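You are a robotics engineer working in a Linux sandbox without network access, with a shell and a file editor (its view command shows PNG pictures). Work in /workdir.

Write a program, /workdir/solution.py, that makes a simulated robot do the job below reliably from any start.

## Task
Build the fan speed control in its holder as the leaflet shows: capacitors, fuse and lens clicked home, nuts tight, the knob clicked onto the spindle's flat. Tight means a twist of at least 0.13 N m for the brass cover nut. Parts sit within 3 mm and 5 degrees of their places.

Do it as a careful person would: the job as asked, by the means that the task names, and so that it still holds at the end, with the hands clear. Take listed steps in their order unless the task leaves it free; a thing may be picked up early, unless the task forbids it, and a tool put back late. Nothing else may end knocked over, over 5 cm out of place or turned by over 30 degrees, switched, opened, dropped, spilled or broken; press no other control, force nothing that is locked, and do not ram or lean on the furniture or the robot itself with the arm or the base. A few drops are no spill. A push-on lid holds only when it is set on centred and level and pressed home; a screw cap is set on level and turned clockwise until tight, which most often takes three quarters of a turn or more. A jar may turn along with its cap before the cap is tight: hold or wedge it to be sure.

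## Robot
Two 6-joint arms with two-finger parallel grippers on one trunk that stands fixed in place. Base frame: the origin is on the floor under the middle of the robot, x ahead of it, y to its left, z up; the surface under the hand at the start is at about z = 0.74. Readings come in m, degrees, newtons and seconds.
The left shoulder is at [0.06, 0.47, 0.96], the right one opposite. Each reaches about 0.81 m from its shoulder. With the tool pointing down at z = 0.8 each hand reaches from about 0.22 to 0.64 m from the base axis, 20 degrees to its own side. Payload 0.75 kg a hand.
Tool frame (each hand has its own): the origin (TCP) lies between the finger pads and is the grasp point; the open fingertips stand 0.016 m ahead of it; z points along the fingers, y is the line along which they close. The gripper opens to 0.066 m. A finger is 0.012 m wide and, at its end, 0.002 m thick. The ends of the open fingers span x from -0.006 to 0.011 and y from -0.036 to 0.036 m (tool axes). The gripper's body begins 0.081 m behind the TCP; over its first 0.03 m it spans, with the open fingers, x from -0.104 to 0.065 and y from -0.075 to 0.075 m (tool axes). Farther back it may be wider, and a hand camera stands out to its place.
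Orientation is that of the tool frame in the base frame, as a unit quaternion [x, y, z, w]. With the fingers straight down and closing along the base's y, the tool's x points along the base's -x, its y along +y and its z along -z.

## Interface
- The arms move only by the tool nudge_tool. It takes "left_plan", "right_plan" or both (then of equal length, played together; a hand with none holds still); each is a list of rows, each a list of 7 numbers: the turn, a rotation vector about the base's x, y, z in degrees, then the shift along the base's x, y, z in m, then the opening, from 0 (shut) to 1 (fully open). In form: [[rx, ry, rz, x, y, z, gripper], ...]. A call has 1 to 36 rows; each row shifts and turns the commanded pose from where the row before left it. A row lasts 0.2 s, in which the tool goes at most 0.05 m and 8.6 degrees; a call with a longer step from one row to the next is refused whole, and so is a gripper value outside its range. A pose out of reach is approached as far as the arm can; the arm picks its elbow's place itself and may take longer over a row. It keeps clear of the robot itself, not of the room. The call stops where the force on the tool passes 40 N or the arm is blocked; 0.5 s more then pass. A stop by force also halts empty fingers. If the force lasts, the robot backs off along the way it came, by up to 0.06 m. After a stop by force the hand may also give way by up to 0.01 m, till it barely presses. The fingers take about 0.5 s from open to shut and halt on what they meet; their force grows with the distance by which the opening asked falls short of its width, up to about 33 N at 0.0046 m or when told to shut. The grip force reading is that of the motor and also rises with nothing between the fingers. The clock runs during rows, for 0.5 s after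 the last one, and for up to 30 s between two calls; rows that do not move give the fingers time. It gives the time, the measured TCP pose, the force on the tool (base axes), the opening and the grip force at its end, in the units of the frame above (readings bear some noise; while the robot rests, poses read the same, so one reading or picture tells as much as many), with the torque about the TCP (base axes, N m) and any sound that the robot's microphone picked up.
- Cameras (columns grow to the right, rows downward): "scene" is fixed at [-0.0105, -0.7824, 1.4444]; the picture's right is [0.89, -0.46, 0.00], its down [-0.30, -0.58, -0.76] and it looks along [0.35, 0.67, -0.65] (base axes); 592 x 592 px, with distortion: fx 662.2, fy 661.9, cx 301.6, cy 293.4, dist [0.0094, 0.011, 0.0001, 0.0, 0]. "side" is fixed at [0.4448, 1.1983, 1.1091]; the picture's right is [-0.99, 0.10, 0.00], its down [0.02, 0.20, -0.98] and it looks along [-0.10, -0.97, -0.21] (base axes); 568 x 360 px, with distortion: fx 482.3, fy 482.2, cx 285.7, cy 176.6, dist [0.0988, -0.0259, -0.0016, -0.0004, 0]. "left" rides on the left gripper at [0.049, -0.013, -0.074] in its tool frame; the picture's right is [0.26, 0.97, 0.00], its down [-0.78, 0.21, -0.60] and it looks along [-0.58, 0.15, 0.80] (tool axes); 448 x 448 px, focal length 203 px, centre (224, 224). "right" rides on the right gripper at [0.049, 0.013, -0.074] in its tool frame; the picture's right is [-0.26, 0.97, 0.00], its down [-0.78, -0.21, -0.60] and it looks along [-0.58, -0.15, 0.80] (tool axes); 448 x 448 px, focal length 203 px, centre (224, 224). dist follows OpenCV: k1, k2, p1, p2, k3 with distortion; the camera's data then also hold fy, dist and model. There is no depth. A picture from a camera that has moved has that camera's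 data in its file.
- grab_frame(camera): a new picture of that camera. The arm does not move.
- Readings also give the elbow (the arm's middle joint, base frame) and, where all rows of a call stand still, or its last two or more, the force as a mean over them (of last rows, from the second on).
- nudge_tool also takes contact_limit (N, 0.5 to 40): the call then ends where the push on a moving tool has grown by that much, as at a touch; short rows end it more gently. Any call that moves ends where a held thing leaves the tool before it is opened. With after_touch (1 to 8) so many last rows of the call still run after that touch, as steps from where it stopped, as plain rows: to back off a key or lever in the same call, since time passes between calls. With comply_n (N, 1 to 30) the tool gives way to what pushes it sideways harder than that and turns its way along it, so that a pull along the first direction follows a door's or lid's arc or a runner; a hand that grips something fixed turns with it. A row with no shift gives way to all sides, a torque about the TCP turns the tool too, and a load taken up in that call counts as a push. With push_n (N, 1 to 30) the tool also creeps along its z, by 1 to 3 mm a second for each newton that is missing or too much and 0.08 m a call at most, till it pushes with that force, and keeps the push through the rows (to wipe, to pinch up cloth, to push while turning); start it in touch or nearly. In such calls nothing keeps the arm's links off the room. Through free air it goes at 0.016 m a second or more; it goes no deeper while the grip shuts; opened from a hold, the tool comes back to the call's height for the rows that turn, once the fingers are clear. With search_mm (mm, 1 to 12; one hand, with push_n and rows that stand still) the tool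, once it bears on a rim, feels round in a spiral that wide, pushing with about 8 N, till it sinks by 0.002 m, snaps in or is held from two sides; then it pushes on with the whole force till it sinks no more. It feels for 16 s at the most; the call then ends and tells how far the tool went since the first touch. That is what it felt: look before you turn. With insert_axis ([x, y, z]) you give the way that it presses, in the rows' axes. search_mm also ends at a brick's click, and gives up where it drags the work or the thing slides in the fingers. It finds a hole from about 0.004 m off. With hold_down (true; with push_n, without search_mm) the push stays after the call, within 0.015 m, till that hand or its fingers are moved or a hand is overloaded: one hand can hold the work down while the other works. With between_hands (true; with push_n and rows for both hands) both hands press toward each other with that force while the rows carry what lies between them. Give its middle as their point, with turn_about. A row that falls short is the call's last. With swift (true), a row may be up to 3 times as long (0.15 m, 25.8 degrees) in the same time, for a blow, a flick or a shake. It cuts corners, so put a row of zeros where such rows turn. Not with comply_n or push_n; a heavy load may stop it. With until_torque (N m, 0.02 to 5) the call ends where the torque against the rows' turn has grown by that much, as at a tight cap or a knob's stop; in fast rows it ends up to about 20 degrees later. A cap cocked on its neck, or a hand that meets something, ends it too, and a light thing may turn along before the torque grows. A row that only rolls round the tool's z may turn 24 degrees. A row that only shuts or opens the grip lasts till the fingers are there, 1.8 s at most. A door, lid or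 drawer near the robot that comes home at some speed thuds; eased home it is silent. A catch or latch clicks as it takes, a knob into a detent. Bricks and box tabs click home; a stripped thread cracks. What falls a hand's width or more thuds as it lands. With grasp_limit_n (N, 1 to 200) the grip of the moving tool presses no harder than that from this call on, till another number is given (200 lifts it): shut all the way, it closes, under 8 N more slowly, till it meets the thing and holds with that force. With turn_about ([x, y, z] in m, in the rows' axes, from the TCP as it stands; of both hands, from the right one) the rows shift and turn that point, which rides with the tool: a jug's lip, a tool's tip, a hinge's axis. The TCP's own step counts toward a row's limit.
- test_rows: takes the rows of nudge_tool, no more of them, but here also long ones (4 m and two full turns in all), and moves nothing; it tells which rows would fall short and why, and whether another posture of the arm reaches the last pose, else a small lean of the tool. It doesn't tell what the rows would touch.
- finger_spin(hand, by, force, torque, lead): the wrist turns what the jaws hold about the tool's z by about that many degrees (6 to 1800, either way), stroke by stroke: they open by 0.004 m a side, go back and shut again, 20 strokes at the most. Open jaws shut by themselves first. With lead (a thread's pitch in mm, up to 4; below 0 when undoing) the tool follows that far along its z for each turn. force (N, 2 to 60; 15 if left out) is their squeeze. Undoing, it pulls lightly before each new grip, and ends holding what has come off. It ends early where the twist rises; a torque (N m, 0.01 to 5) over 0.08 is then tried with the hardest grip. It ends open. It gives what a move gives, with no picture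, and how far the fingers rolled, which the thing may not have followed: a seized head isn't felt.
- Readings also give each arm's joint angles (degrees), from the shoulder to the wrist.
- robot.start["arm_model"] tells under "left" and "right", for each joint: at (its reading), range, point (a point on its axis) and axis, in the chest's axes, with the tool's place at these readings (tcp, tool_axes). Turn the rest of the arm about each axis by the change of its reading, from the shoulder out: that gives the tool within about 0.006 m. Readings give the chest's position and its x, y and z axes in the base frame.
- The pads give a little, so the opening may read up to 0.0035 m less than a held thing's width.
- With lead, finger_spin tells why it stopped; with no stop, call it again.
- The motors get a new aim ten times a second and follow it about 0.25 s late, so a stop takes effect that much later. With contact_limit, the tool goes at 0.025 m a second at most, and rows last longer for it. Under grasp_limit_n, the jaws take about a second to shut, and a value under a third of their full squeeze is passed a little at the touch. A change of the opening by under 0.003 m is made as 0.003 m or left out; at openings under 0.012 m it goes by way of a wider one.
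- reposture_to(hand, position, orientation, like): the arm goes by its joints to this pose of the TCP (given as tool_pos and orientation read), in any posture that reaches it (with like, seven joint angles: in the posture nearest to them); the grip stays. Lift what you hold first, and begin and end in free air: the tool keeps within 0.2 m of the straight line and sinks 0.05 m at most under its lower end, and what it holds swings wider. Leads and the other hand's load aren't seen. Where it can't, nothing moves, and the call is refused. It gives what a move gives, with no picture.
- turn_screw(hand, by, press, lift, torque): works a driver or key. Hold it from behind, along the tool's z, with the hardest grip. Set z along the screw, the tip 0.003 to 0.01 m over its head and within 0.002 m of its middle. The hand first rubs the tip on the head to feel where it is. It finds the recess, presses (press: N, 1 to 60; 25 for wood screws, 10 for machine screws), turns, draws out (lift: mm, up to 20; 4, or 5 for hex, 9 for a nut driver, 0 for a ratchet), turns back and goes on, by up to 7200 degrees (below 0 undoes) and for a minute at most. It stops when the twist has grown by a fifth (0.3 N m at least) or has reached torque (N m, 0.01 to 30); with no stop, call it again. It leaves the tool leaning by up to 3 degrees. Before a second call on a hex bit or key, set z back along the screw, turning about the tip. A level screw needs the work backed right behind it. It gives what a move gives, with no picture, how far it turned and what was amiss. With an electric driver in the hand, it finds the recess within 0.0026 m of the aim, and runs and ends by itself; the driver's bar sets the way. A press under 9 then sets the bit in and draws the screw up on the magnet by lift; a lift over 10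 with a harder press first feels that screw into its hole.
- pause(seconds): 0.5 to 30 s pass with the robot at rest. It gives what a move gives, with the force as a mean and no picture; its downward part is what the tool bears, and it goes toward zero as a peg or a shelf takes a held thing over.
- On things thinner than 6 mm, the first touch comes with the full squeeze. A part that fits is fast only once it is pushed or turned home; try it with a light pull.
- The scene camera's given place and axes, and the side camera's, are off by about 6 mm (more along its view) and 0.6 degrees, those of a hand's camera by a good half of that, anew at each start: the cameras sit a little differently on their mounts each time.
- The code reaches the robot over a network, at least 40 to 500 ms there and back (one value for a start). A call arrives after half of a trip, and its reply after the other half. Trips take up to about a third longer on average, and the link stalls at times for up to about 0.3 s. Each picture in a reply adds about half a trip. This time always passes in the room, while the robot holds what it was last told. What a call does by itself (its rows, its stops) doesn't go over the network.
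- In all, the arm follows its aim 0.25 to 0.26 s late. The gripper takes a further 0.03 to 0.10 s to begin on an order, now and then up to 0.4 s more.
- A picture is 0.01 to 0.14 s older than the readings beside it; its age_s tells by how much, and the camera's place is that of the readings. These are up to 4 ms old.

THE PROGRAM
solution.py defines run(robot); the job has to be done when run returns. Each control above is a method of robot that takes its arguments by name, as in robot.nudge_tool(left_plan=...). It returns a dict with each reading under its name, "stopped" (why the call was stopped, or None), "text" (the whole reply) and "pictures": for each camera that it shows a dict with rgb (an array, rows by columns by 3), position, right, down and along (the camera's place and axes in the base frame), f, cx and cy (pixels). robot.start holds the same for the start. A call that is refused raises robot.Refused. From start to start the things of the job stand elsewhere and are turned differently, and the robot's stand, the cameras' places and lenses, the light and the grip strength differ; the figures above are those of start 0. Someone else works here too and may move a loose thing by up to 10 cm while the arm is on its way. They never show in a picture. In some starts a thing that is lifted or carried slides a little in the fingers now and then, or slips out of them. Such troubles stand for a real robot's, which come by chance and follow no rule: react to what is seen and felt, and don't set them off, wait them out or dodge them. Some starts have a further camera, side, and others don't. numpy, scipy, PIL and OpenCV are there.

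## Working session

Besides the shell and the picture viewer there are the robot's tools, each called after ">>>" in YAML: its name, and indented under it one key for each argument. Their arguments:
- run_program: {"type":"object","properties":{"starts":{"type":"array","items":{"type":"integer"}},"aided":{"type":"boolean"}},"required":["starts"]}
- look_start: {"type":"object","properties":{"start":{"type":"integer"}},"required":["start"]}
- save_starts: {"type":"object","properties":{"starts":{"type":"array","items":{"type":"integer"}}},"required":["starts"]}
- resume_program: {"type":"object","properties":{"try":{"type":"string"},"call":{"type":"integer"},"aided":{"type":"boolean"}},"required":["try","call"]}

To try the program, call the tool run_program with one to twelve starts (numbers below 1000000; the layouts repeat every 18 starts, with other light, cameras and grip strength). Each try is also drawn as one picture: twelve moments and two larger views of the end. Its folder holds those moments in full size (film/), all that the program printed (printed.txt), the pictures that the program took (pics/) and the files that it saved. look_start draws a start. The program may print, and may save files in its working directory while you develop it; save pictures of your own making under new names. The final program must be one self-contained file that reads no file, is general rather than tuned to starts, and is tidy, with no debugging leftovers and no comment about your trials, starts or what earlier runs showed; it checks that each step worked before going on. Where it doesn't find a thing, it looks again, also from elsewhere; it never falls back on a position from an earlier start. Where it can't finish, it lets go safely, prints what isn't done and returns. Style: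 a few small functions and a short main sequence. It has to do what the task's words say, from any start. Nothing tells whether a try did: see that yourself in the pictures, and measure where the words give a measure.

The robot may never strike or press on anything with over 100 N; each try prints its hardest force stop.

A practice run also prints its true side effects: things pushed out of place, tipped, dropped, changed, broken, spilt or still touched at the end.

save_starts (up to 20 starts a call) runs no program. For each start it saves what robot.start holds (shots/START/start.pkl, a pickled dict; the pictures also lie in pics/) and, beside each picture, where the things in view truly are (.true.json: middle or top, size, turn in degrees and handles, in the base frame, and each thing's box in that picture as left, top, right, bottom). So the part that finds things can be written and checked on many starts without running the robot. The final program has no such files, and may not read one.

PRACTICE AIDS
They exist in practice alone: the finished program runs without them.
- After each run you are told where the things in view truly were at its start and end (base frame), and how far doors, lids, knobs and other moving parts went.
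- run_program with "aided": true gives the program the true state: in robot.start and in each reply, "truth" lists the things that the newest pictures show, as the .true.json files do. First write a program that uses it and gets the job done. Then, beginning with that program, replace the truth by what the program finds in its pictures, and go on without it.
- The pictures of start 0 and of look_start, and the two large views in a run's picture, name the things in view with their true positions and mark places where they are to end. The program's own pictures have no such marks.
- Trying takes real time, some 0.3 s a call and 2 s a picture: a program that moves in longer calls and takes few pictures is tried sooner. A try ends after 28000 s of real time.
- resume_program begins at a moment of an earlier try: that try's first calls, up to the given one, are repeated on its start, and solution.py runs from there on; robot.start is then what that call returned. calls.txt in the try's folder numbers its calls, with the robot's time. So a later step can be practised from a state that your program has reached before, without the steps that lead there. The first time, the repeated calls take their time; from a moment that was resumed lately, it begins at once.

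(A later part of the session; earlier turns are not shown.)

```bash
cd /workdir && cat src/solid.py src/vision.py src/models.py
```

```text
# ---------------------------------------------------------------- shapes made of convex solids (given in mm)

class Solid:
    """A convex solid with one paint, its face planes and points along its edges."""

    def __init__(self, corners, paint, spacing=1.5):
        corners = np.asarray(corners, float) * MM
        hull = ConvexHull(corners)
        self.paint, self.corners = paint, corners[hull.vertices]
        self.planes, face = np.unique(hull.equations.round(9), axis=0, return_inverse=True)
        self.middle = (corners.min(0) + corners.max(0)) / 2
        self.radius = np.linalg.norm(corners - self.middle, axis=1).max()
        rows = []
        for i, k in np.argwhere(face[hull.neighbors] > face[:, None]):
            a, b = corners[np.delete(hull.simplices[i], k)]
            length = np.linalg.norm(b - a)
            count = max(1, round(length / (spacing * MM)))
            normals = self.planes[[face[i], face[hull.neighbors[i, k]]], :3].ravel()
            rows += [np.r_[a + (b - a) * (n + .5) / count, (b - a) / count, normals]
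                     for n in range(count) if length > .2 * MM]
        self.edges = np.reshape(rows, (-1, 4, 3))


def block(x, y, z, paint, spacing=1.5):
    return Solid([(a, b, c) for a in x for b in y for c in z], paint, spacing)


def lathe(profile, paint, at=(0, 0), sides=24):
    """A solid of revolution about z from (radius, height) pairs."""
    angles = np.arange(sides) * 2 * np.pi / sides
    ring = np.c_[np.cos(angles), np.sin(angles)] * (1 + 3.3 / sides ** 2)
    return Solid([(*(point * r + at), z) for r, z in profile for point in ring], paint)


def rod(radius, z, paint, at=(0, 0), sides=24):
    return lathe([(radius, z[0]), (radius, z[1])], paint, at, sides)


class Shape:
    def __init__(self, solids):
        self.solids = solids
        self.edges = np.concatenate([s.edges for s in solids])
        self.owner = np.concatenate([np.full(len(s.edges), k) for k, s in enumerate(solids)])
        self.corners = np.concatenate([s.corners for s in solids])
        self.middles = np.array([s.middle for s in solids])
        self.radii = np.array([s.radius for s in solids])
        self.low, self.high = self.corners.min(0), self.corners.max(0)
        self.middle = (self.low + self.high) / 2

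    def distance(self, points, far=.03):
        """About how far the points lie outside the shape; infinite for those farther than far from its box."""
        distance = np.full(points.shape[:-1], np.inf)
        beyond = np.maximum(self.low - points, points - self.high)
        near = (beyond[..., 0] < far) & (beyond[..., 1] < far) & (beyond[..., 2] < far)
        if near.any():
            inner = np.float32(np.c_[points[near], np.ones(near.sum())].T)
            distance[near] = np.min([(np.float32(solid.planes) @ inner).max(0) for solid in self.solids], 0)
        return distance

    @cached_property
    def patches(self):
        """Small pieces that make up the outer surface: their middles, normals times areas, and paints."""
        random, rows = np.random.default_rng(0), []
        area = np.prod(np.sort(self.high - self.low)[1:]) / 110
        for solid in self.solids:
            triangles = solid.corners[ConvexHull(solid.corners).simplices]
            normals = np.cross(triangles[:, 1] - triangles[:, 0], triangles[:, 2] - triangles[:, 0]) / 2
            normals *= np.sign(((triangles[:, 0] - solid.corners.mean(0)) * normals).sum(1))[:, None]
            areas = np.cumsum(np.linalg.norm(normals, axis=1))
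            count = max(12, int(areas[-1] / area))
            picks = np.searchsorted(areas, (np.arange(count) + .5) / count * areas[-1])
            points = (random.dirichlet(np.ones(3), count)[:, None] @ triangles[picks])[:, 0]
            rows.append(np.c_[points, unit(normals[picks]) * areas[-1] / count, np.full(count, solid.paint)])
        rows = np.concatenate(rows)
        rows = rows[self.distance(rows[:, :3] + unit(rows[:, 3:6]) * .2 * MM) > .1 * MM]
        return rows[:, :3], rows[:, 3:6], rows[:, 6].astype(int)

    def skin(self, spacing):
        """Points about so many mm apart all over the shape's surface."""
        points = [self.corners]
        for solid in self.solids:
            for triangle in solid.corners[ConvexHull(solid.corners).simplices]:
                n = int(np.ptp(triangle, axis=0).max() / (spacing * MM) * 2) + 1
                points.append(np.array([(i, j, n - i - j) for i in range(n + 1) for j in range(n + 1 - i)]) @ triangle / n)
        points = np.concatenate(points)
        return points[np.unique(np.round(points / (spacing * MM)), axis=0, return_index=True)[1]]

    @cached_property
    def skin_points(self):
        return self.skin(max(3, (self.high - self.low).max() / MM / 16))

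    def outline(self, eye):
        """Mask of the edge points that show as an edge from the point eye."""
        point, _, one, two = self.edges.transpose(1, 0, 2)
        faces_one, faces_two = ((eye - point) * one).sum(1) > 0, ((eye - point) * two).sum(1) > 0
        return (faces_one != faces_two) | (faces_one & ((one * two).sum(1) < .8))


def cast(scene, eye, rays):
    """Distance to, and paint of, the first thing that each ray meets in a list of (shape, pose)."""
    depth, paint = np.full(len(rays), np.inf), np.full(len(rays), -1)
    for shape, T in scene:
        origin, ways = (eye - T[:3, 3]) @ T[:3, :3], rays @ T[:3, :3]
        offset = shape.middles - origin
        near = (offset ** 2).sum(1) - np.maximum(ways @ offset.T, 0) ** 2 < shape.radii ** 2
        for k in np.flatnonzero(near.any(0)):
            solid, index = shape.solids[k], np.flatnonzero(near[:, k])
            slope = ways[index] @ solid.planes[:, :3].T + 1e-15
            t = -(solid.planes[:, :3] @ origin + solid.planes[:, 3]) / slope
            enter, leave = np.where(slope < 0, t, 0).max(1), np.where(slope > 0, t, np.inf).min(1)
            hit = (enter < leave) & (enter < depth[index])
            depth[index[hit]], paint[index[hit]] = enter[hit], solid.paint
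    return depth, paint


# ---------------------------------------------------------------- pictures

BARE, TABLE, WOOD, BROWN, BOARD, RED, YELLOW, BLUE, WHITE, BRASS, STEEL, BLACK, CREAM, FINGER, BACKDROP = range(-1, 14)
FAMILIES = (WHITE, STEEL, CREAM, BLACK, BARE), (YELLOW, BRASS), (RED,), (BLUE,), (WOOD,), (BLACK, BROWN)
# paint: colour (log red/green, log green/blue), its least and greatest share, its spread, and the
# darkest and lightest log brightness beside the table's
PAINTS = {TABLE: ((-.21, .09), .85, 1.25, .04, -1.1, .5), WOOD: ((.16, .25), .8, 1.2, .04, -.7, .6),
          BROWN: ((.17, .02), .65, 1.35, .045, -1., -.1), BOARD: ((-.55, .24), .7, 1.15, .07, -.9, .3),
          RED: ((.8, .03), .5, 1.7, .12, -.9, .7), YELLOW: ((.16, .83), .62, 1.6, .1, -.6, .8),
          BLUE: ((-.38, -.47), .45, 1.5, .11, -1., .6), WHITE: ((-.04, -.05), 0, 2.5, .045, -.05, 1.),
          BRASS: ((.2, .58), .76, 1.7, .08, -.9, .7), STEEL: ((.03, .05), -1, 2, .06, -.8, .5),
          BLACK: ((-.04, -.08), 0, 1.5, .06, -3., -.42), CREAM: ((.01, .09), .7, 1.5, .05, -.25, .8),
          FINGER: ((-.03, -.05), 0, 2, .06, -3., -.3), BACKDROP: ((0, -.03), -2, 2.5, .045, -.3, 1.)}
PAIRS = np.array([[1., -1, 0], [0, 1, -1]]).T
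Fit = namedtuple('Fit', 'pose information share length')


class View:
    """A hand camera's picture, with the camera's pose and the things that may hide others in it."""

    def __init__(self, picture, camera, fingers, table_colour):
        self.rgb = picture['rgb'].astype(np.float32)
        self.focal, self.centre = picture['f'], np.array([picture['cx'], picture['cy']]) - .5
        self.camera, self.fingers, self.maps = camera, fingers, {}
        self.expect([])
        logs = np.log(cv2.GaussianBlur(self.rgb, (0, 0), .7) + 12)
        colour = np.dstack([logs @ PAIRS, logs.max(2)]).astype(np.float32)
        self.table_colour = table_colour
        if table_colour is None:
            green = (colour[..., 0] < -.05) & (colour[..., 1] > .05) & (colour[..., 1] - colour[..., 0] > .22)
            self.table_colour = np.median(colour[green], 0) if green.any() else np.r_[PAINTS[TABLE][0], 5]
        for tolerance in (.09, .05):
            table = np.linalg.norm(colour[..., :2] - self.table_colour[:2], axis=2) < tolerance
            if table.mean() > .03:
                self.table_colour = np.r_[np.median(colour[table, :2], 0), np.percentile(colour[table, 2], 65)]
        self.colour = colour - (self.table_colour - [*PAINTS[TABLE][0], 0]).astype(np.float32)

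    def project(self, points):
        local = (points - self.camera[:3, 3]) @ self.camera[:3, :3]
        return local[..., :2] / np.maximum(local[..., 2:], 1e-3) * self.focal + self.centre

    def rays(self, pixels):
        return unit(np.c_[(pixels - self.centre) / self.focal, np.ones(len(pixels))]) @ self.camera[:3, :3].T

    def inside(self, pixels, border=3):
        return (np.abs(pixels - self.centre) < self.centre - border).all(-1)

    def expect(self, things, beyond=TABLE):
        """Note which known things the picture should show, besides the fingers, and what lies beyond them."""
        self.hiders = self.fingers + list(things)
        size = self.rgb.shape[0]
        grid = np.stack(np.meshgrid(*[np.arange(1.5, size, 4)] * 2), -1)
        depth, paint = cast(self.hiders, self.camera[:3, 3], self.rays(grid.reshape(-1, 2)))
        self.expected = np.where(np.isfinite(depth), paint, beyond).reshape(grid.shape[:2])

    def unexplained(self, paint):
        """0 where a finger, the backdrop or a known thing of about this paint should be, else 1."""
        alike = [FINGER, BACKDROP] + [other for family in FAMILIES if paint in family for other in family]
        known = cv2.dilate(np.float32(np.isin(self.expected, alike)), np.ones((3, 3)))
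        return 1 - cv2.resize(known, self.rgb.shape[:2], interpolation=cv2.INTER_NEAREST)

    def strangeness(self):
        """How unlike each pixel is to what should be there, from 0 to 1."""
        spread_out = lambda mask: cv2.resize(cv2.dilate(np.float32(mask), np.ones((3, 3))), self.rgb.shape[:2])
        return 1 - np.max([spread_out(self.expected == paint) * (np.sqrt(self.likeness(paint)) if paint in PAINTS else 1)
                           for paint in np.unique(self.expected)], 0)

    def likeness(self, paint):
        """How much each pixel looks like the paint, from 0 to 1."""
        if paint not in self.maps:
            hue, least, most, spread, darkest, lightest = PAINTS[paint]
            hue, light = np.float32(hue), self.colour[..., 2]
            share = np.clip(self.colour[..., :2] @ hue / (hue @ hue), least, most)
            off = ((self.colour[..., :2] - share[..., None] * hue) ** 2).sum(2) / spread ** 2
            self.maps[paint] = np.exp(-.5 * (off + ((light - light.clip(darkest, lightest)) / .15) ** 2))
        return self.maps[paint]


def sample(image, pixels):
    pixels = pixels.astype(np.float32)
    return cv2.remap(image, pixels[..., 0], pixels[..., 1], cv2.INTER_LINEAR, borderMode=cv2.BORDER_REPLICATE)


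def seen_edges(view, shape, T):
    """The shape's edge points in sight: place, pixel, tangent in pixels and the paints on both sides."""
    eye = view.camera[:3, 3]
    edges = shape.edges[shape.outline(apply(inverse(T), eye))]
    points = apply(T, edges[:, 0])
    pixels = view.project(points)
    keep = view.inside(pixels)
    points, pixels = points[keep], pixels[keep]
    tangents = view.project(points + edges[keep, 1] @ T[:3, :3].T) - pixels
    across = 1.2 * unit(tangents) @ [[0, 1], [-1, 0]]
    rays = view.rays(np.concatenate([pixels, pixels - across, pixels + across]))
    own_depth, own_paint = (a.reshape(3, -1) for a in cast([(shape, T)], eye, rays))
    depth, paint = (a.reshape(3, -1) for a in cast(view.hiders, eye, rays))
    distance = np.linalg.norm(points - eye, axis=1)
    keep = (own_depth[0] > distance - .3 * MM) & (depth.min(0) > distance - .5 * MM) & (paint != FINGER).all(0)
    paints = np.where(own_depth < depth, own_paint, paint)[1:]
    return points[keep], pixels[keep], tangents[keep], paints[:, keep]


def edge_candidates(view, pixels, tangents, paints, reach):
    """For each edge point the three likeliest offsets of the edge in the picture, with their scores."""
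    along = unit(tangents)[:, None]
    steps = np.arange(-np.ceil(reach) - 2, np.ceil(reach) + 2.1, .5)
    lines = pixels[:, None] + steps[:, None] * (along @ [[0, 1], [-1, 0]])
    profile = sum(sample(view.rgb, lines + k * along) for k in (-.8, 0, .8)) / 3
    change = np.linalg.norm(profile[:, 5:-1] - profile[:, 1:-5] + profile[:, 4:-2] - profile[:, 2:-4], axis=2)
    change /= np.sqrt(profile[:, 3:-3].mean(2) + 20)
    looks = np.zeros(paints.shape + steps.shape)
    for paint in np.unique(paints[paints >= 0]):
        rows = (paints == paint).any(0)
        like = sample(view.likeness(paint), lines[rows])
        for side in (0, 1):
            mine, theirs = paints[side, rows, None], paints[1 - side, rows, None]
            backing = (mine <= WOOD) & (theirs == paint) & (mine != paint)
            looks[side, rows] = np.maximum(looks[side, rows], (mine == paint) * like + backing * (1 - .8 * like) * np.where(mine < 0, 1, .7))
    before, peak, after = change[:, :-2], change[:, 1:-1], change[:, 2:]
    score = ((peak >= before) & (peak > after)) * peak ** 2 / (peak ** 2 + 9)
    score = score * (.25 + .75 * looks[0, :, :-8]) * (.25 + .75 * looks[1, :, 8:])
    offset = steps[4:-4] + .25 * (before - after) / np.minimum(before - 2 * peak + after, -1e-6)
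    best = np.argsort(-score, axis=1)[:, :3]
    return np.take_along_axis(offset, best, 1), np.take_along_axis(score, best, 1)


def edge_terms(view, shape, T, reach):
    """How each edge point moves across itself with the pose, where it may lie, and its weight."""
    points, pixels, tangents, paints = seen_edges(view, shape, T)
    if len(points) == 0:
        return np.zeros((0, 6)), np.zeros((0, 3)), np.zeros((0, 3)), np.zeros(0)
    across = unit(tangents) @ [[0, 1], [-1, 0]]
    slope = np.stack([((view.project(points + 1e-6 * e) - pixels) * across).sum(1) for e in np.eye(3)], 1) * 1e6
    slope = np.c_[slope, np.cross(points - T[:3, 3], slope)]
    weight = np.minimum(np.linalg.norm(tangents, axis=1) / 3, 1)
    return (slope, *edge_candidates(view, pixels, tangents, paints, reach), weight)


def spread(shifts, turns, frame=np.eye(4)):
    """Information matrix of a pose that is known to so many mm and degrees along the frame's axes."""
    sigma = np.r_[np.ones(3) * shifts * MM, np.radians(np.ones(3) * turns)]
    axes = np.kron(np.eye(2), frame[:3, :3])
    return axes @ np.diag(sigma ** -2.) @ axes.T


def refine(views, shape, T, prior, reaches=(5, 3, 2, 1.5), centre=None):
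    """Fit the pose to the edges in the views. Gives the pose, its information, the share of edges found and their length."""
    centre = T if centre is None else centre
    shapes = shape if isinstance(shape, list) else [shape] * len(views)
    for reach in reaches:
        terms = [edge_terms(view, seen, T, reach) for view, seen in zip(views, shapes)]
        slope, offset, score, weight = (np.concatenate(part) for part in zip(*terms))
        step, pull = np.zeros(6), prior @ step_between(T, centre)
        for sigma in np.geomspace(reach / 1.5, max(reach / 4, .45), 5):
            belief = score * np.exp(-.5 * ((offset - (slope @ step)[:, None]) / sigma) ** 2)
            belief /= belief.sum(1, keepdims=True) + .08
            found = weight * belief.sum(1)
            information = slope.T @ (slope * found[:, None])
            step = np.linalg.solve(information + prior, slope.T @ (weight * (belief * offset).sum(1)) + pull)
        T = nudged(T, step)
    return Fit(T, information, found.sum() / (weight.sum() + 2), weight.sum())


# ---------------------------------------------------------------- the hand, the base and the parts

def finger_shape(side, margin=0.):
    m = margin
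    blade = [(x, y, 15.5 + m) for x in (8.25 + m, -1.4 - m) for y in (.1 - m, 2.5 + m)]
    blade += [(19 + m, 4.6 - m, -35), (19 + m, 23 + m, -35), (-24.4 - m, 6.3 - m, -50), (-24.4 - m, 25 + m, -50)]
    knuckle = [(x, y, z) for y in (5 - m, 30 + m) for x, z in
               ((18, -34), (28 + m, -46), (29 + m, -55), (22, -81), (-20, -81), (-26 - m, -55), (-23, -50))]
    return Shape([Solid(np.multiply(corners, (1, side, 1)), FINGER) for corners in (blade, knuckle)])


def fingers_at(tool, width, shapes):
    return [(shape, tool @ shift(side * width / 2 * Y)) for shape, side in zip(shapes, (-1, 1))]


def pad(x, y, half_x, half_y, paint):
    return block((x - half_x, x + half_x), (y - half_y, y + half_y), (-.1, .04), paint)


def base_shape():
    solids = [block((-54.8, 54.8), (-84.7, 84.7), (-7, 0), BROWN, 2.5), block((-43.5, 45), (7.1, 81.1), (-.1, .02), BOARD),
              pad(28.5, 42, 8.2, 18.2, BLUE), pad(0, 42, 7.2, 16.2, YELLOW), pad(-28.5, 42, 6.7, 14.2, RED),
              pad(0, 71, 17.5, 7.1, WHITE), rod(6.4, (0, 10), BRASS, (0, -38)), rod(2.25, (0, 7), STEEL, (-18.7, -38), 12)]
    for side in (-1, 1):
        sockets = ((28.5, 42 + 12 * side), (0, 42 + 10 * side), (-28.5, 42 + 8 * side), (11 * side, 71))
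        solids += [rod(4.05, (0, 7), BRASS, at, 16) for at in sockets]
        solids += [rod(2.15, (0, 36.5), STEEL, (43.6 * side, 8), 12),
                   lathe([(2.45, 36.5), (2.45, 48.5), (1.5, 50.5)], STEEL, (43.6 * side, 8), 12)]
    return Shape(solids)


def holder_shape():
    solids = [block((-67.5, 67.5), (-97.8, 97.8), (-19, -7), WOOD, 2.5)]
    for side in (-1, 1):
        solids += [block((55.5 * side, 67.5 * side), (-44.7, 44.7), (-7, -2.2), WOOD, 2.5),
                   block((-29.7, 29.7), (85.5 * side, 97.8 * side), (-7, -2.2), WOOD, 2.5)]
    return Shape(solids)


FINGERS = [finger_shape(side) for side in (-1, 1)]
FINGER_MASKS = [finger_shape(side, 1.) for side in (-1, 1)]
BASE, HOLDER = base_shape(), holder_shape()
FIXTURE = Shape(BASE.solids + HOLDER.solids)
TRAY = Shape([block((-75, 75), (-120, 120), (-12, 0), WOOD, 3), block((34, 49), (-13, 112), (0, 8), WOOD, 3),
              block((20, 63), (-54, -38.5), (0, 8), WOOD, 3), block((34, 46), (-99, -87), (0, 10), BARE, 50)]
             + [rod(2, (0, 10), STEEL, (-43, y), 8) for y in (14, 54, 94)])
LEAFLET, ANY_LEAFLET = (Shape([Solid([(x, y, z) for y in (-half, half) for x, z in ((0, 0), (121, 0), (121, 295))], BACKDROP, 6)])
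                        for half in (210, 340))
LEAFLET_FOOT = Shape([block((0, 40), (-210, 210), (0, 2), BACKDROP, 99), block((-14, 40), (-240, 240), (0, 1), TABLE, 99)])
HAND_BODY = Shape([block(x, y, z, FINGER, 50) for x, y, z in (
    ((-106, -58), (-25, 25), (-140, -81)), ((-60, -15), (-25, 25), (-140, -95)), ((-24, 24), (-75, 75), (-102, -81)),
    ((-30, 30), (-42, 42), (-150, -95)), ((20, 66), (-28, 28), (-110, -74)))] + [rod(42, (-235, -140), FINGER, sides=8)])
STAND = Shape([block((-200, 188), (-650, 650), (700, 838), BACKDROP, 500)])
```

```bash
cd /workdir && cat ov.py tl.py tmp/off.py sim.py tmp/t2.py tmp/s3.py; ls runs | tail -30
```

```text
import pickle, numpy as np, sys, cv2
exec(open('/workdir/solution.py').read().split('import pickle, time')[0])
from tl import grid, gam, up
BY={p.name:p for p in PARTS}
def mkview(v):
    h=v['hand']; return View(v['pic'], v['camera'], fingers_at(h['tool'], h['width'], FINGER_MASKS), v['colour'])
def overlay(v, items, half=70, scale=3, centre=None, g=.75):
    view=mkview(v) if isinstance(v,dict) else v
    c=view.project(apply(items[0][1], items[0][0].middle) if centre is None else centre)
    x0,y0=np.clip(np.int32(c-half),0,448-2*half)
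    im=up(gam(np.uint8(view.rgb),g)[y0:y0+2*half,x0:x0+2*half],scale).copy()
    for (shape,T),col in zip(items,((0,255,255),(255,0,255),(0,255,0),(255,128,0))):
        for p in seen_edges(view,shape,T)[1]:
            cv2.circle(im,tuple(np.int32(((p-[x0,y0]+.5)*scale-.5)*16)),14,col,-1,cv2.LINE_AA,4)
    return im
def label(im,t): cv2.putText(im,t,(4,14),0,.45,(255,255,255),1,cv2.LINE_AA); return im
def reports(run,*tags): return [e for e in pickle.load(open(f'/workdir/runs/{run}/log.pkl','rb')) if e['kind']=='report' and (not tags or e['tag'] in tags)]
import pickle,cv2,numpy as np,glob
np.set_printoptions(suppress=True,linewidth=200,precision=4)
def load(run): return pickle.load(open(glob.glob(f'/workdir/runs/{run}*/log.pkl')[0],'rb'))
def pics(run,tag=None): return [e for e in load(run) if e['kind']=='pic' and (tag is None or e['tag']==tag)]
def grid(ims,n,fn='/workdir/tmp/a.png'):
    h=max(i.shape[0] for i in ims); w=max(i.shape[1] for i in ims)
    ims=[np.pad(i,((0,h-i.shape[0]),(0,w-i.shape[1]),(0,0))) for i in ims]
    while len(ims)%n: ims.append(np.zeros_like(ims[0]))
    cv2.imwrite(fn,np.vstack([np.hstack(ims[k:k+n]) for k in range(0,len(ims),n)])[...,::-1])
def up(im,s): return cv2.resize(im,None,fx=s,fy=s,interpolation=cv2.INTER_CUBIC)
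def gam(im,g=0.7): return (255*(im/255.)**g).astype(np.uint8)
import sys, types
src=open('/workdir/solution.py').read()
exec(src)
from tl import grid, gam, up
BY={p.name:p for p in PARTS}
def ck(run,n):
    return restore(types.SimpleNamespace(start={}), f'/workdir/runs/{run}/ck{n}.pkl')[0]
def topview(room, fn='/workdir/tmp/a.png', extra=(), c=(.5,0), half=.3, px=900):
    g=np.linspace(half,-half,px); P=np.dstack([*np.meshgrid(g+c[0],g+c[1],indexing='ij'),np.full((px,px),.74)]).reshape(-1,3)
    eye=np.r_[c,30.]
    d,p=cast([t for n,t in room.things.items() if n not in ('wall',)]+list(extra),eye,unit(P-eye))
    pal=np.array([(90,130,90),(200,160,100),(90,60,50),(30,120,60),(220,30,30),(230,200,30),(30,60,220),(250,250,250),(190,150,50),(150,150,160),(20,20,20),(240,230,190),(70,70,70),(200,200,200),(0,0,0)],np.uint8)
    cv2.imwrite(fn,pal[p].reshape(px,px,3)[...,::-1])
from ds import *
import json
class Fake:
    def __init__(s,k): s.start=pickle.load(open(f'/workdir/shots/{k}/start.pkl','rb'))
KEY={'blue capacitor':'blue film','yellow capacitor':'yellow film','red capacitor':'red film','fuse':'fuse','contact disc':'disc','spindle':'spindle','spring':'spring','cover':'cream','near nut':'nut','far nut':'nut','lens':'lens','knob':'knob'}
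def layout(k,rng):
    room=Room(Fake(k)); tr=truths(k)
    get=lambda n:[t for t in tr if n in t['name']]
    b=get('control base')[0]['centre']; room.things['base']=(FIXTURE,shift([*b[:2],BASE_Z]))
    l=get('leaflet')
    if l: l=l[0]['centre']; room.things['leaflet']=(LEAFLET,shift([l[0]-.062,l[1],.74]))
    room.things['wall']=(WALL,shift([b[0]+.09,0,.74]))
    t=get('board')[0]; room.things['tray']=(TRAY,shift([*t['centre'][:2],TRAY_Z])@turn(Z,t['yaw']+90))
    g=CHART; room.inland=np.minimum(g[...,0]-b[0]+.17,np.minimum(g[...,1]-b[1]+.55,.55-g[...,1]))
    for p in PARTS:
        ts=get(KEY[p.name]); 
        if len(ts)<=(p.name=='far nut'): continue
        t=ts[p.name=='far nut']
        z=.752 if t['foot_top_z'][0]>.749 else .74
        rest=p.rests[0] if (t['tilt']>60)==(p.rests[0][2,2]<.5) or len(p.rests)==1 else p.rests[1]
        yaw=t['yaw']+90+180*rng.integers(2) if p.name=='cover' else rng.uniform(0,360)
        c=np.r_[t['centre'][:2],z]
        for n in range(300):
            T=p.resting(turn(Z,yaw)@rest,c+np.r_[rng.normal(size=2)*n*1e-4,0])
            if min(sh.distance(apply(inverse(U)@T,p.shape.skin_points)).min() for sh,U in room.things.values())>-2e-4: break
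        room.things[p.name]=(p.shape,T)
    return room
def describe(T):
    z=T[:3,2]; return 'h%.0f t%.0f %s'%(np.degrees(np.arctan2(z[1],z[0])),np.degrees(np.arccos(-z[2])),'top' if T[2,0]>0 else 'low')
from sim import *
import sys,time
for k in map(int,sys.argv[1:]):
    room=layout(k,np.random.default_rng(k)); B=room.pose_of('base'); print('==',k,B[:2,3])
    for p in PARTS:
        if p.name not in room.things: room.things[p.name]=(p.shape,B@p.place); continue
        t=time.time(); out=[]
        for n in range(4):
            try: c=next_carry(room,p,B@p.place)
            except Setback as e: out.append('FAIL'); break
            out.append(f'{c.arm.side[0]} w{c.width*1e3:.0f} [{describe(c.pick)}]>[{describe(c.target@c.grasp)}]'+(' q2=%.0f'%c.arm.joints(c.target@c.grasp)[2] if c.last else ''))
            room.things[p.name]=(p.shape,c.target)
            if c.last: break
        room.things[p.name]=(p.shape,B@p.place)
        print(p.name[:8].ljust(8),'%.1fs'%(time.time()-t),' | '.join(out))
exec(open('tmp/off.py').read())
import glob,os
from ov import mkview as _m
np.set_printoptions(suppress=True, linewidth=220, precision=1, sign=' ', floatmode='fixed')
TN={'blue capacitor':'blue film','yellow capacitor':'yellow film','red capacitor':'red film','contact disc':'disc','cover':'cream','near nut':'nut','far nut':'nut'}
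SH=dict(base=FIXTURE, tray=TRAY, leaflet=LEAFLET, wall=WALL, stand=STAND, **{p.name: p.shape for p in PARTS})
def report(*a,**k): OUT[:]=a
OUT=[]
class A: pass
def replay(e,held):
    v=e['views'][0]; h=v['hand']; p=BY[e['part']]
    view=View.__new__(View); _View_init(view,v['pic'], v['camera'], fingers_at(h['tool'], h['width'], FINGER_MASKS), v['colour'])
    room=Room.__new__(Room); room.things={n:(SH[n],T) for n,T in e['things'].items() if n in SH}
    a=A(); a.look=lambda: view; a.tool=h['tool']; a.load=(p.shape,held); a.width=h['width']
    try: see_load(room,a,p,fresh=e['fresh'])
    except Setback: pass
    return a.load[1]
rng=np.random.default_rng(0); res=[]
for run in sorted(glob.glob('runs/01[56]*')):
    n=0
    for e in pickle.load(open(run+'/log.pkl','rb')):
        if e.get('tag')=='approach': n=0
        if e.get('tag')!='load' or n>2: continue
        tool=e['views'][0]['hand']['tool']; p=BY[e['part']]
        if n==0: held=inverse(tool)@e['held']
        e['fresh']=n==0; n+=1
        new=replay(e,held); T=tool@new
        t=min([t for t in e['views'][0]['truth'] if TN.get(p.name,p.name) in t['name']],key=lambda t:np.linalg.norm(t['centre']-T[:3,3]),default={'tilt':-1})
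        if OUT[2]==2: print(run[5:],n,p.name[:6],OUT[3]*10,OUT[4],'tilt',t['tilt'],round(np.degrees(np.arccos(T[2,2]))))
        held=new
        if n==2:
            for lean,sl in ((10,0),(-22,0),(0,4)):
                wrong=shift(FINGERTIP+sl*MM*unit(np.array([.8,0,.6])))@turn(Y,lean)@shift(-FINGERTIP)@held
                got=replay(e,wrong); d=mmdeg(step_between(held,got)); res.append((p.name[:4],lean,np.linalg.norm(d[:3]),np.linalg.norm(d[3:])))
for k in (10,-22,0):
    print(k,' '.join('%s:%.0f/%.0f'%(r[0],r[2],r[3]) for r in res if r[1]==k and (r[2]>2 or r[3]>5)), sum(r[1]==k for r in res))
010_start0
010_start1
010_start11
010_start16
010_start2
010_start3
010_start4
010_start6
010_start8
010_start9
011_start0
011_start1
011_start4
012_start1
012_start7
013_start0
013_start1
013_start4
014_start1
015_start0
015_start1
015_start4
016_start0
016_start1
016_start12
016_start2
016_start4
016_start5
016_start6
016_start9
```

```bash
cd /workdir && grep -h SOUND runs/01[456]*/printed.txt | cut -c7- | sort | uniq -c; grep -h STOPPED runs/01[456]*/printed.txt | cut -c7-120 | sort | uniq -c; grep -E "sweep|turned| nut " runs/016_start0/printed.txt | cut -c1-210 | head -70
```

```text
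     15 SOUND ['heard: snap']
      1 STOPPED stopped in row 4 (right hand): the held thing left the tool; the commanded pose is now the measured one
      1 STOPPED stopped in row 7 (left hand): the force on the tool passed its limit at 40 N (the readings are from after 
  191 find near nut [(0.61, 0.74), (0.61, 0.72)]
  191 find far nut [(0.62, 0.72)]
```

```bash
cd /workdir && grep -l "turned" runs/01*/printed.txt; for f in $(grep -l " turned " runs/01*/printed.txt); do echo $f; grep -E "sweep|turned| nut \(" $f | cut -c1-200 | head -64; done
```

```text
runs/016_start6/printed.txt
runs/016_start6/printed.txt
  645 sweep right 150 h120 t0 low h-25 t0 low
  652 nut ([0.421, -0.061, 0.815], 177.0, 0) 0.7 [0.87 1.37 4.93]
  677 turned 12 10.0 16.8 Mz [0.09 0.01 0.07] F [ 1.   0.3 -6.2] lag [-0.11 -2.06 -0.47  0.    0.35  0.37] [-0.07 -1.67 -4.44  0.09  0.43 -0.3 ]
  685 nut ([0.42, -0.062, 0.814], 39.0, 0) 0.77 [-0.15  0.43  3.8 ]
  696 turned 12 9.8 16.8 Mz [ 0.07 -0.04  0.06] F [ 3.5  4.9 -0.8] lag [-0.21 -2.03 -0.47 -0.2   0.34  0.28] [ 2.94 -1.9   3.15  1.31 -0.85  0.5 ]
  704 nut ([0.42, -0.063, 0.814], -100.0, 0) 0.78 [0.09 0.51 3.17]
  715 turned 12 10.8 16.8 Mz [-0.11  0.14  0.06] F [ 9.  10.5  0. ] lag [-0.21 -2.05 -0.47  0.08  0.35  0.53] [ 0.25  0.55  0.11  0.25 -0.    0.82]
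  722 nut ([0.421, -0.061, 0.814], 114.0, 0) 0.78 [0.35 1.34 2.99]
  733 turned 12 10.3 17.0 Mz [ 0.03 -0.09  0.15] F [4.3 3.1 0.1] lag [-0.13 -2.18 -0.44  0.16 -0.08  0.76] [-0.44 -0.05 -0.32  0.01  0.38  0.77]
  741 nut ([0.421, -0.061, 0.813], -29.0, 0) 0.74 [-0.09  1.07  2.52]
  752 turned 12 10.2 17.0 Mz [ 0.12 -0.03  0.08] F [ 2.5  2.7 -3.6] lag [-0.12 -2.1  -0.29  0.06 -0.19  0.31] [ 0.51 -1.2   3.07 -0.23  0.35  0.45]
  760 nut ([0.42, -0.063, 0.813], -172.0, 0) 0.77 [-0.08  0.55  2.12]
  771 turned 12 9.8 16.8 Mz [ 0.05 -0.23  0.11] F [4.5 3.3 0.9] lag [-0.09 -2.05 -0.47 -0.03  0.35  0.37] [ 1.58 -1.55  2.05  0.61 -0.09  0.29]
  778 nut ([0.42, -0.063, 0.813], 49.0, 0) 0.76 [-0.22  0.27  1.72]
  789 turned 12 10.4 16.8 Mz [ 0.09 -0.18  0.08] F [ 2.   0.5 -0.5] lag [-0.09 -2.05 -0.47 -0.11  0.35  0.56] [ 1.81 -0.99  1.1   0.59  0.28  0.59]
  797 nut ([0.42, -0.063, 0.813], -97.0, 0) 0.73 [-0.04  0.7   1.34]
  808 turned 12 10.7 16.8 Mz [ 0.1  -0.04  0.07] F [ 3.1  3.6 -5.1] lag [-0.1  -2.19 -0.22 -0.03 -0.26  0.56] [ 0.62 -0.78  1.76 -0.06  0.65  0.59]
  816 nut ([0.42, -0.062, 0.812], 117.0, 0) 0.78 [-0.    0.74  1.08]
  827 turned 12 9.9 17.0 Mz [-0.03  0.03  0.09] F [9.5 9.5 0.3] lag [-0.08 -2.05 -0.47 -0.15  0.17  0.65] [ 0.84 -0.99  2.92  0.5   0.33  0.82]
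  834 nut ([0.42, -0.062, 0.812], -27.0, 0) 0.77 [-0.14  0.59  0.77]
  845 turned 12 11.1 16.7 Mz [-0.2   0.01  0.09] F [ 7.9  8.9 -3.2] lag [-0.04 -2.4   0.09 -0.06 -0.31  0.58] [ 1.55 -0.31  2.2   0.24  0.54  0.52]
  853 nut ([0.421, -0.062, 0.812], -164.0, 0) 0.77 [0.53 1.29 0.63]
  864 turned 12 10.7 16.7 Mz [-0.05  0.08  0.05] F [9.  9.4 0.2] lag [ 0.03 -2.06 -0.47 -0.28  0.35  0.8 ] [ 0.7  -1.53  2.17  0.95  0.37  0.88]
  872 nut ([0.42, -0.062, 0.811], 52.0, 0) 0.77 [-0.08  0.69  0.45]
  883 turned 12 10.2 16.8 Mz [-0.11  0.13  0.03] F [ 9.1  9.7 -0.7] lag [ 0.04 -2.05 -0.47 -0.43  0.35  0.71] [ 1.21 -1.42  1.39  1.52  0.11  0.53]
  890 nut ([0.42, -0.063, 0.811], -97.0, 0) 0.79 [-0.17  0.39 -0.36]
  902 turned 12 10.2 16.8 Mz [-0.02  0.1   0.08] F [8.6 9.5 0.5] lag [ 0.01 -2.09 -0.47 -0.29  0.13  0.72] [-0.15 -0.48  0.44  0.45  1.07  0.41]
  909 nut ([0.42, -0.063, 0.811], 116.0, 0) 0.76 [-0.1   0.55 -0.71]
  920 turned 12 10.2 17.0 Mz [ 0.13 -0.05  0.09] F [ 4.4  3.4 -6.6] lag [-0.03 -2.35  0.02 -0.16 -0.5   0.51] [ 0.7  -1.07  1.66 -0.06  1.07  0.4 ]
  928 nut ([0.42, -0.062, 0.81], -28.0, 0) 0.78 [-0.1   0.74 -0.71]
  939 turned 12 9.5 16.8 Mz [ 0.1  -0.05  0.05] F [ 2.3  2.4 -6.5] lag [ 0.04 -2.21 -0.47 -0.28 -0.04  0.54] [ 0.11 -1.29  0.65  0.33  0.98  0.6 ]
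  946 nut ([0.42, -0.063, 0.81], -161.0, 0) 0.81 [-0.13  0.49 -1.05]
  958 turned 12 10.3 16.8 Mz [ 0.02 -0.1   0.1 ] F [ 3.1  3.8 -0.3] lag [-0.15 -2.05 -0.47 -0.4   0.35  0.79] [-1.37  0.18  1.53  0.98  0.74  0.91]
  965 nut ([0.42, -0.063, 0.81], 166.0, 0) 0.77 [-0.16  0.6  -1.02]
  976 turned 12 10.9 16.8 Mz [ 0.   -0.01  0.09] F [6.  6.6 0.2] lag [-0.1  -2.05 -0.47 -0.45  0.35  0.68] [-0.51  0.23  0.9   1.54  0.35  0.7 ]
  984 nut ([0.421, -0.062, 0.81], 164.0, 0) 0.78 [ 0.07  0.79 -1.19]
  995 turned 18 16.4 16.7 Mz [-0.03  0.02  0.13] F [ 4.5  5.5 -0.1] lag [-0.02 -2.06 -0.47 -0.36  0.02  0.75] [-0.82 -0.47 -1.22  0.45  1.18  0.51]
 1003 nut ([0.421, -0.062, 0.81], 159.0, 0) 0.78 [ 0.12  0.79 -1.37]
 1014 turned 18 18.9 16.8 Mz [0.03 0.01 0.14] F [ 6.2  7.8 -0.2] lag [-0.17 -2.05 -0.47 -0.45  0.35  0.63] [-1.58  0.89  1.23  1.4   0.42  0.57]
 1022 nut ([0.421, -0.062, 0.81], 157.0, 0) 0.78 [ 0.63  1.37 -1.12]
 1032 turned 25 21.3 16.7 Mz [-0.01 -0.1   0.18] F [3.9 2.7 0.2] lag [-0.03 -2.06 -0.47 -0.28  0.35  0.84] [-1.42  0.26 -0.12  0.5   0.82  0.81]
 1040 nut ([0.421, -0.062, 0.81], 154.0, 0) 0.75 [ 0.7   1.47 -1.13]
 1051 turned 25 22.1 16.7 Mz [-0.2   0.19  0.15] F [ 8.9 10.5 -0.2] lag [ 0.04 -2.05 -0.47 -0.37  0.35  0.96] [ 1.41 -1.29  0.74  1.35  0.16  0.72]
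 1058 nut ([0.421, -0.062, 0.81], 152.0, 0) 0.78 [ 0.25  1.21 -1.06]
 1069 turned 200 30.0 16.3 Mz [-0.22  0.    0.21] F [8.8 9.3 0.2] lag [ 0.04 -2.05 -0.47 -0.45  0.35  1.3 ] [ 0.71 -0.43  1.26  1.08  0.65  1.57]
 1077 nut ([0.421, -0.062, 0.81], 149.0, 0) 0.77 [ 0.54  1.61 -1.16]
 1087 turned 200 30.3 16.3 Mz [ 0.02 -0.2   0.21] F [ 3.   1.8 -0.3] lag [ 0.04 -2.06 -0.47 -0.19  0.35  0.89] [ 1.89 -1.49  0.51  0.91  0.58  0.09]
 1095 nut ([0.421, -0.062, 0.81], 146.0, 0) 0.78 [ 0.46  1.53 -1.31]
 1106 turned 200 30.2 16.3 Mz [-0.26  0.2   0.23] F [ 9.4 10.1 -0.6] lag [ 0.   -2.05 -0.47 -0.42  0.35  1.11] [ 1.34 -1.21  0.33  1.64  0.28  0.95]
 1113 nut ([0.421, -0.062, 0.81], 144.0, 0) 0.76 [ 0.55  1.54 -1.21]
 1207 sweep right 140 h110 t25 low h-25 t25 low
 1213 nut ([0.509, -0.062, 0.815], -178.0, 0) 0.79 [1.15 2.29 4.56]
 1238 turned 12 9.7 16.7 Mz [-0.01  0.1   0.1 ] F [ -6.5 -10.    0.9] lag [ 0.39 -0.29 -1.52 -0.11  0.72  0.01] [ 1.12 -1.46 -0.95  0.24 -0.51 -0.1 ]
 1246 nut ([0.509, -0.062, 0.814], 49.0, 0) 0.8 [1.41 2.13 4.02]
 1257 turned 12 9.9 17.2 Mz [-0.02 -0.1   0.04] F [ -7.6 -10.4  -0.2] lag [ 0.32 -0.28 -1.52  0.    0.72 -0.5 ] [ 2.16 -2.74  1.3   0.52 -1.33 -0.22]
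 1265 nut ([0.509, -0.063, 0.814], -84.0, 0) 0.8 [0.87 1.63 3.85]
 1276 turned 12 10.0 16.8 Mz [0.09 0.07 0.1 ] F [-7.8 -9.9  0.9] lag [ 0.37 -0.28 -1.52  0.    0.72 -0.5 ] [ 2.4  -2.03  0.5   0.81 -1.32 -0.31]
 1284 nut ([0.51, -0.062, 0.814], 141.0, 0) 0.8 [1.48 1.45 3.58]
 1296 turned 12 11.3 16.7 Mz [0.   0.05 0.1 ] F [ -7.8 -10.8   0.7] lag [ 0.43 -0.28 -1.52 -0.02  0.72 -0.5 ] [ 3.16 -2.21  0.34  0.86 -1.54 -0.96]
 1304 nut ([0.51, -0.062, 0.814], 15.0, 0) 0.81 [1.27 1.78 3.43]
 1315 turned 12 11.0 17.2 Mz [-0.08  0.06  0.03] F [-6.5 -9.8  2.1] lag [ 0.41 -0.28 -1.52  0.02  0.72 -0.5 ] [ 2.19 -2.33  0.19  0.96 -1.72 -0.86]
 1323 nut ([0.51, -0.063, 0.813], -121.0, 0) 0.78 [1.56 1.49 3.02]
 1335 turned 12 9.6 16.8 Mz [0.09 0.04 0.13] F [-7.  -9.2  0.6] lag [ 0.33 -0.28 -1.52 -0.02  0.72 -0.5 ] [ 2.85 -2.2  -0.32  1.06 -1.52 -0.64]
 1343 nut ([0.51, -0.062, 0.813], 107.0, 0) 0.79 [1.52 1.48 2.81]
```

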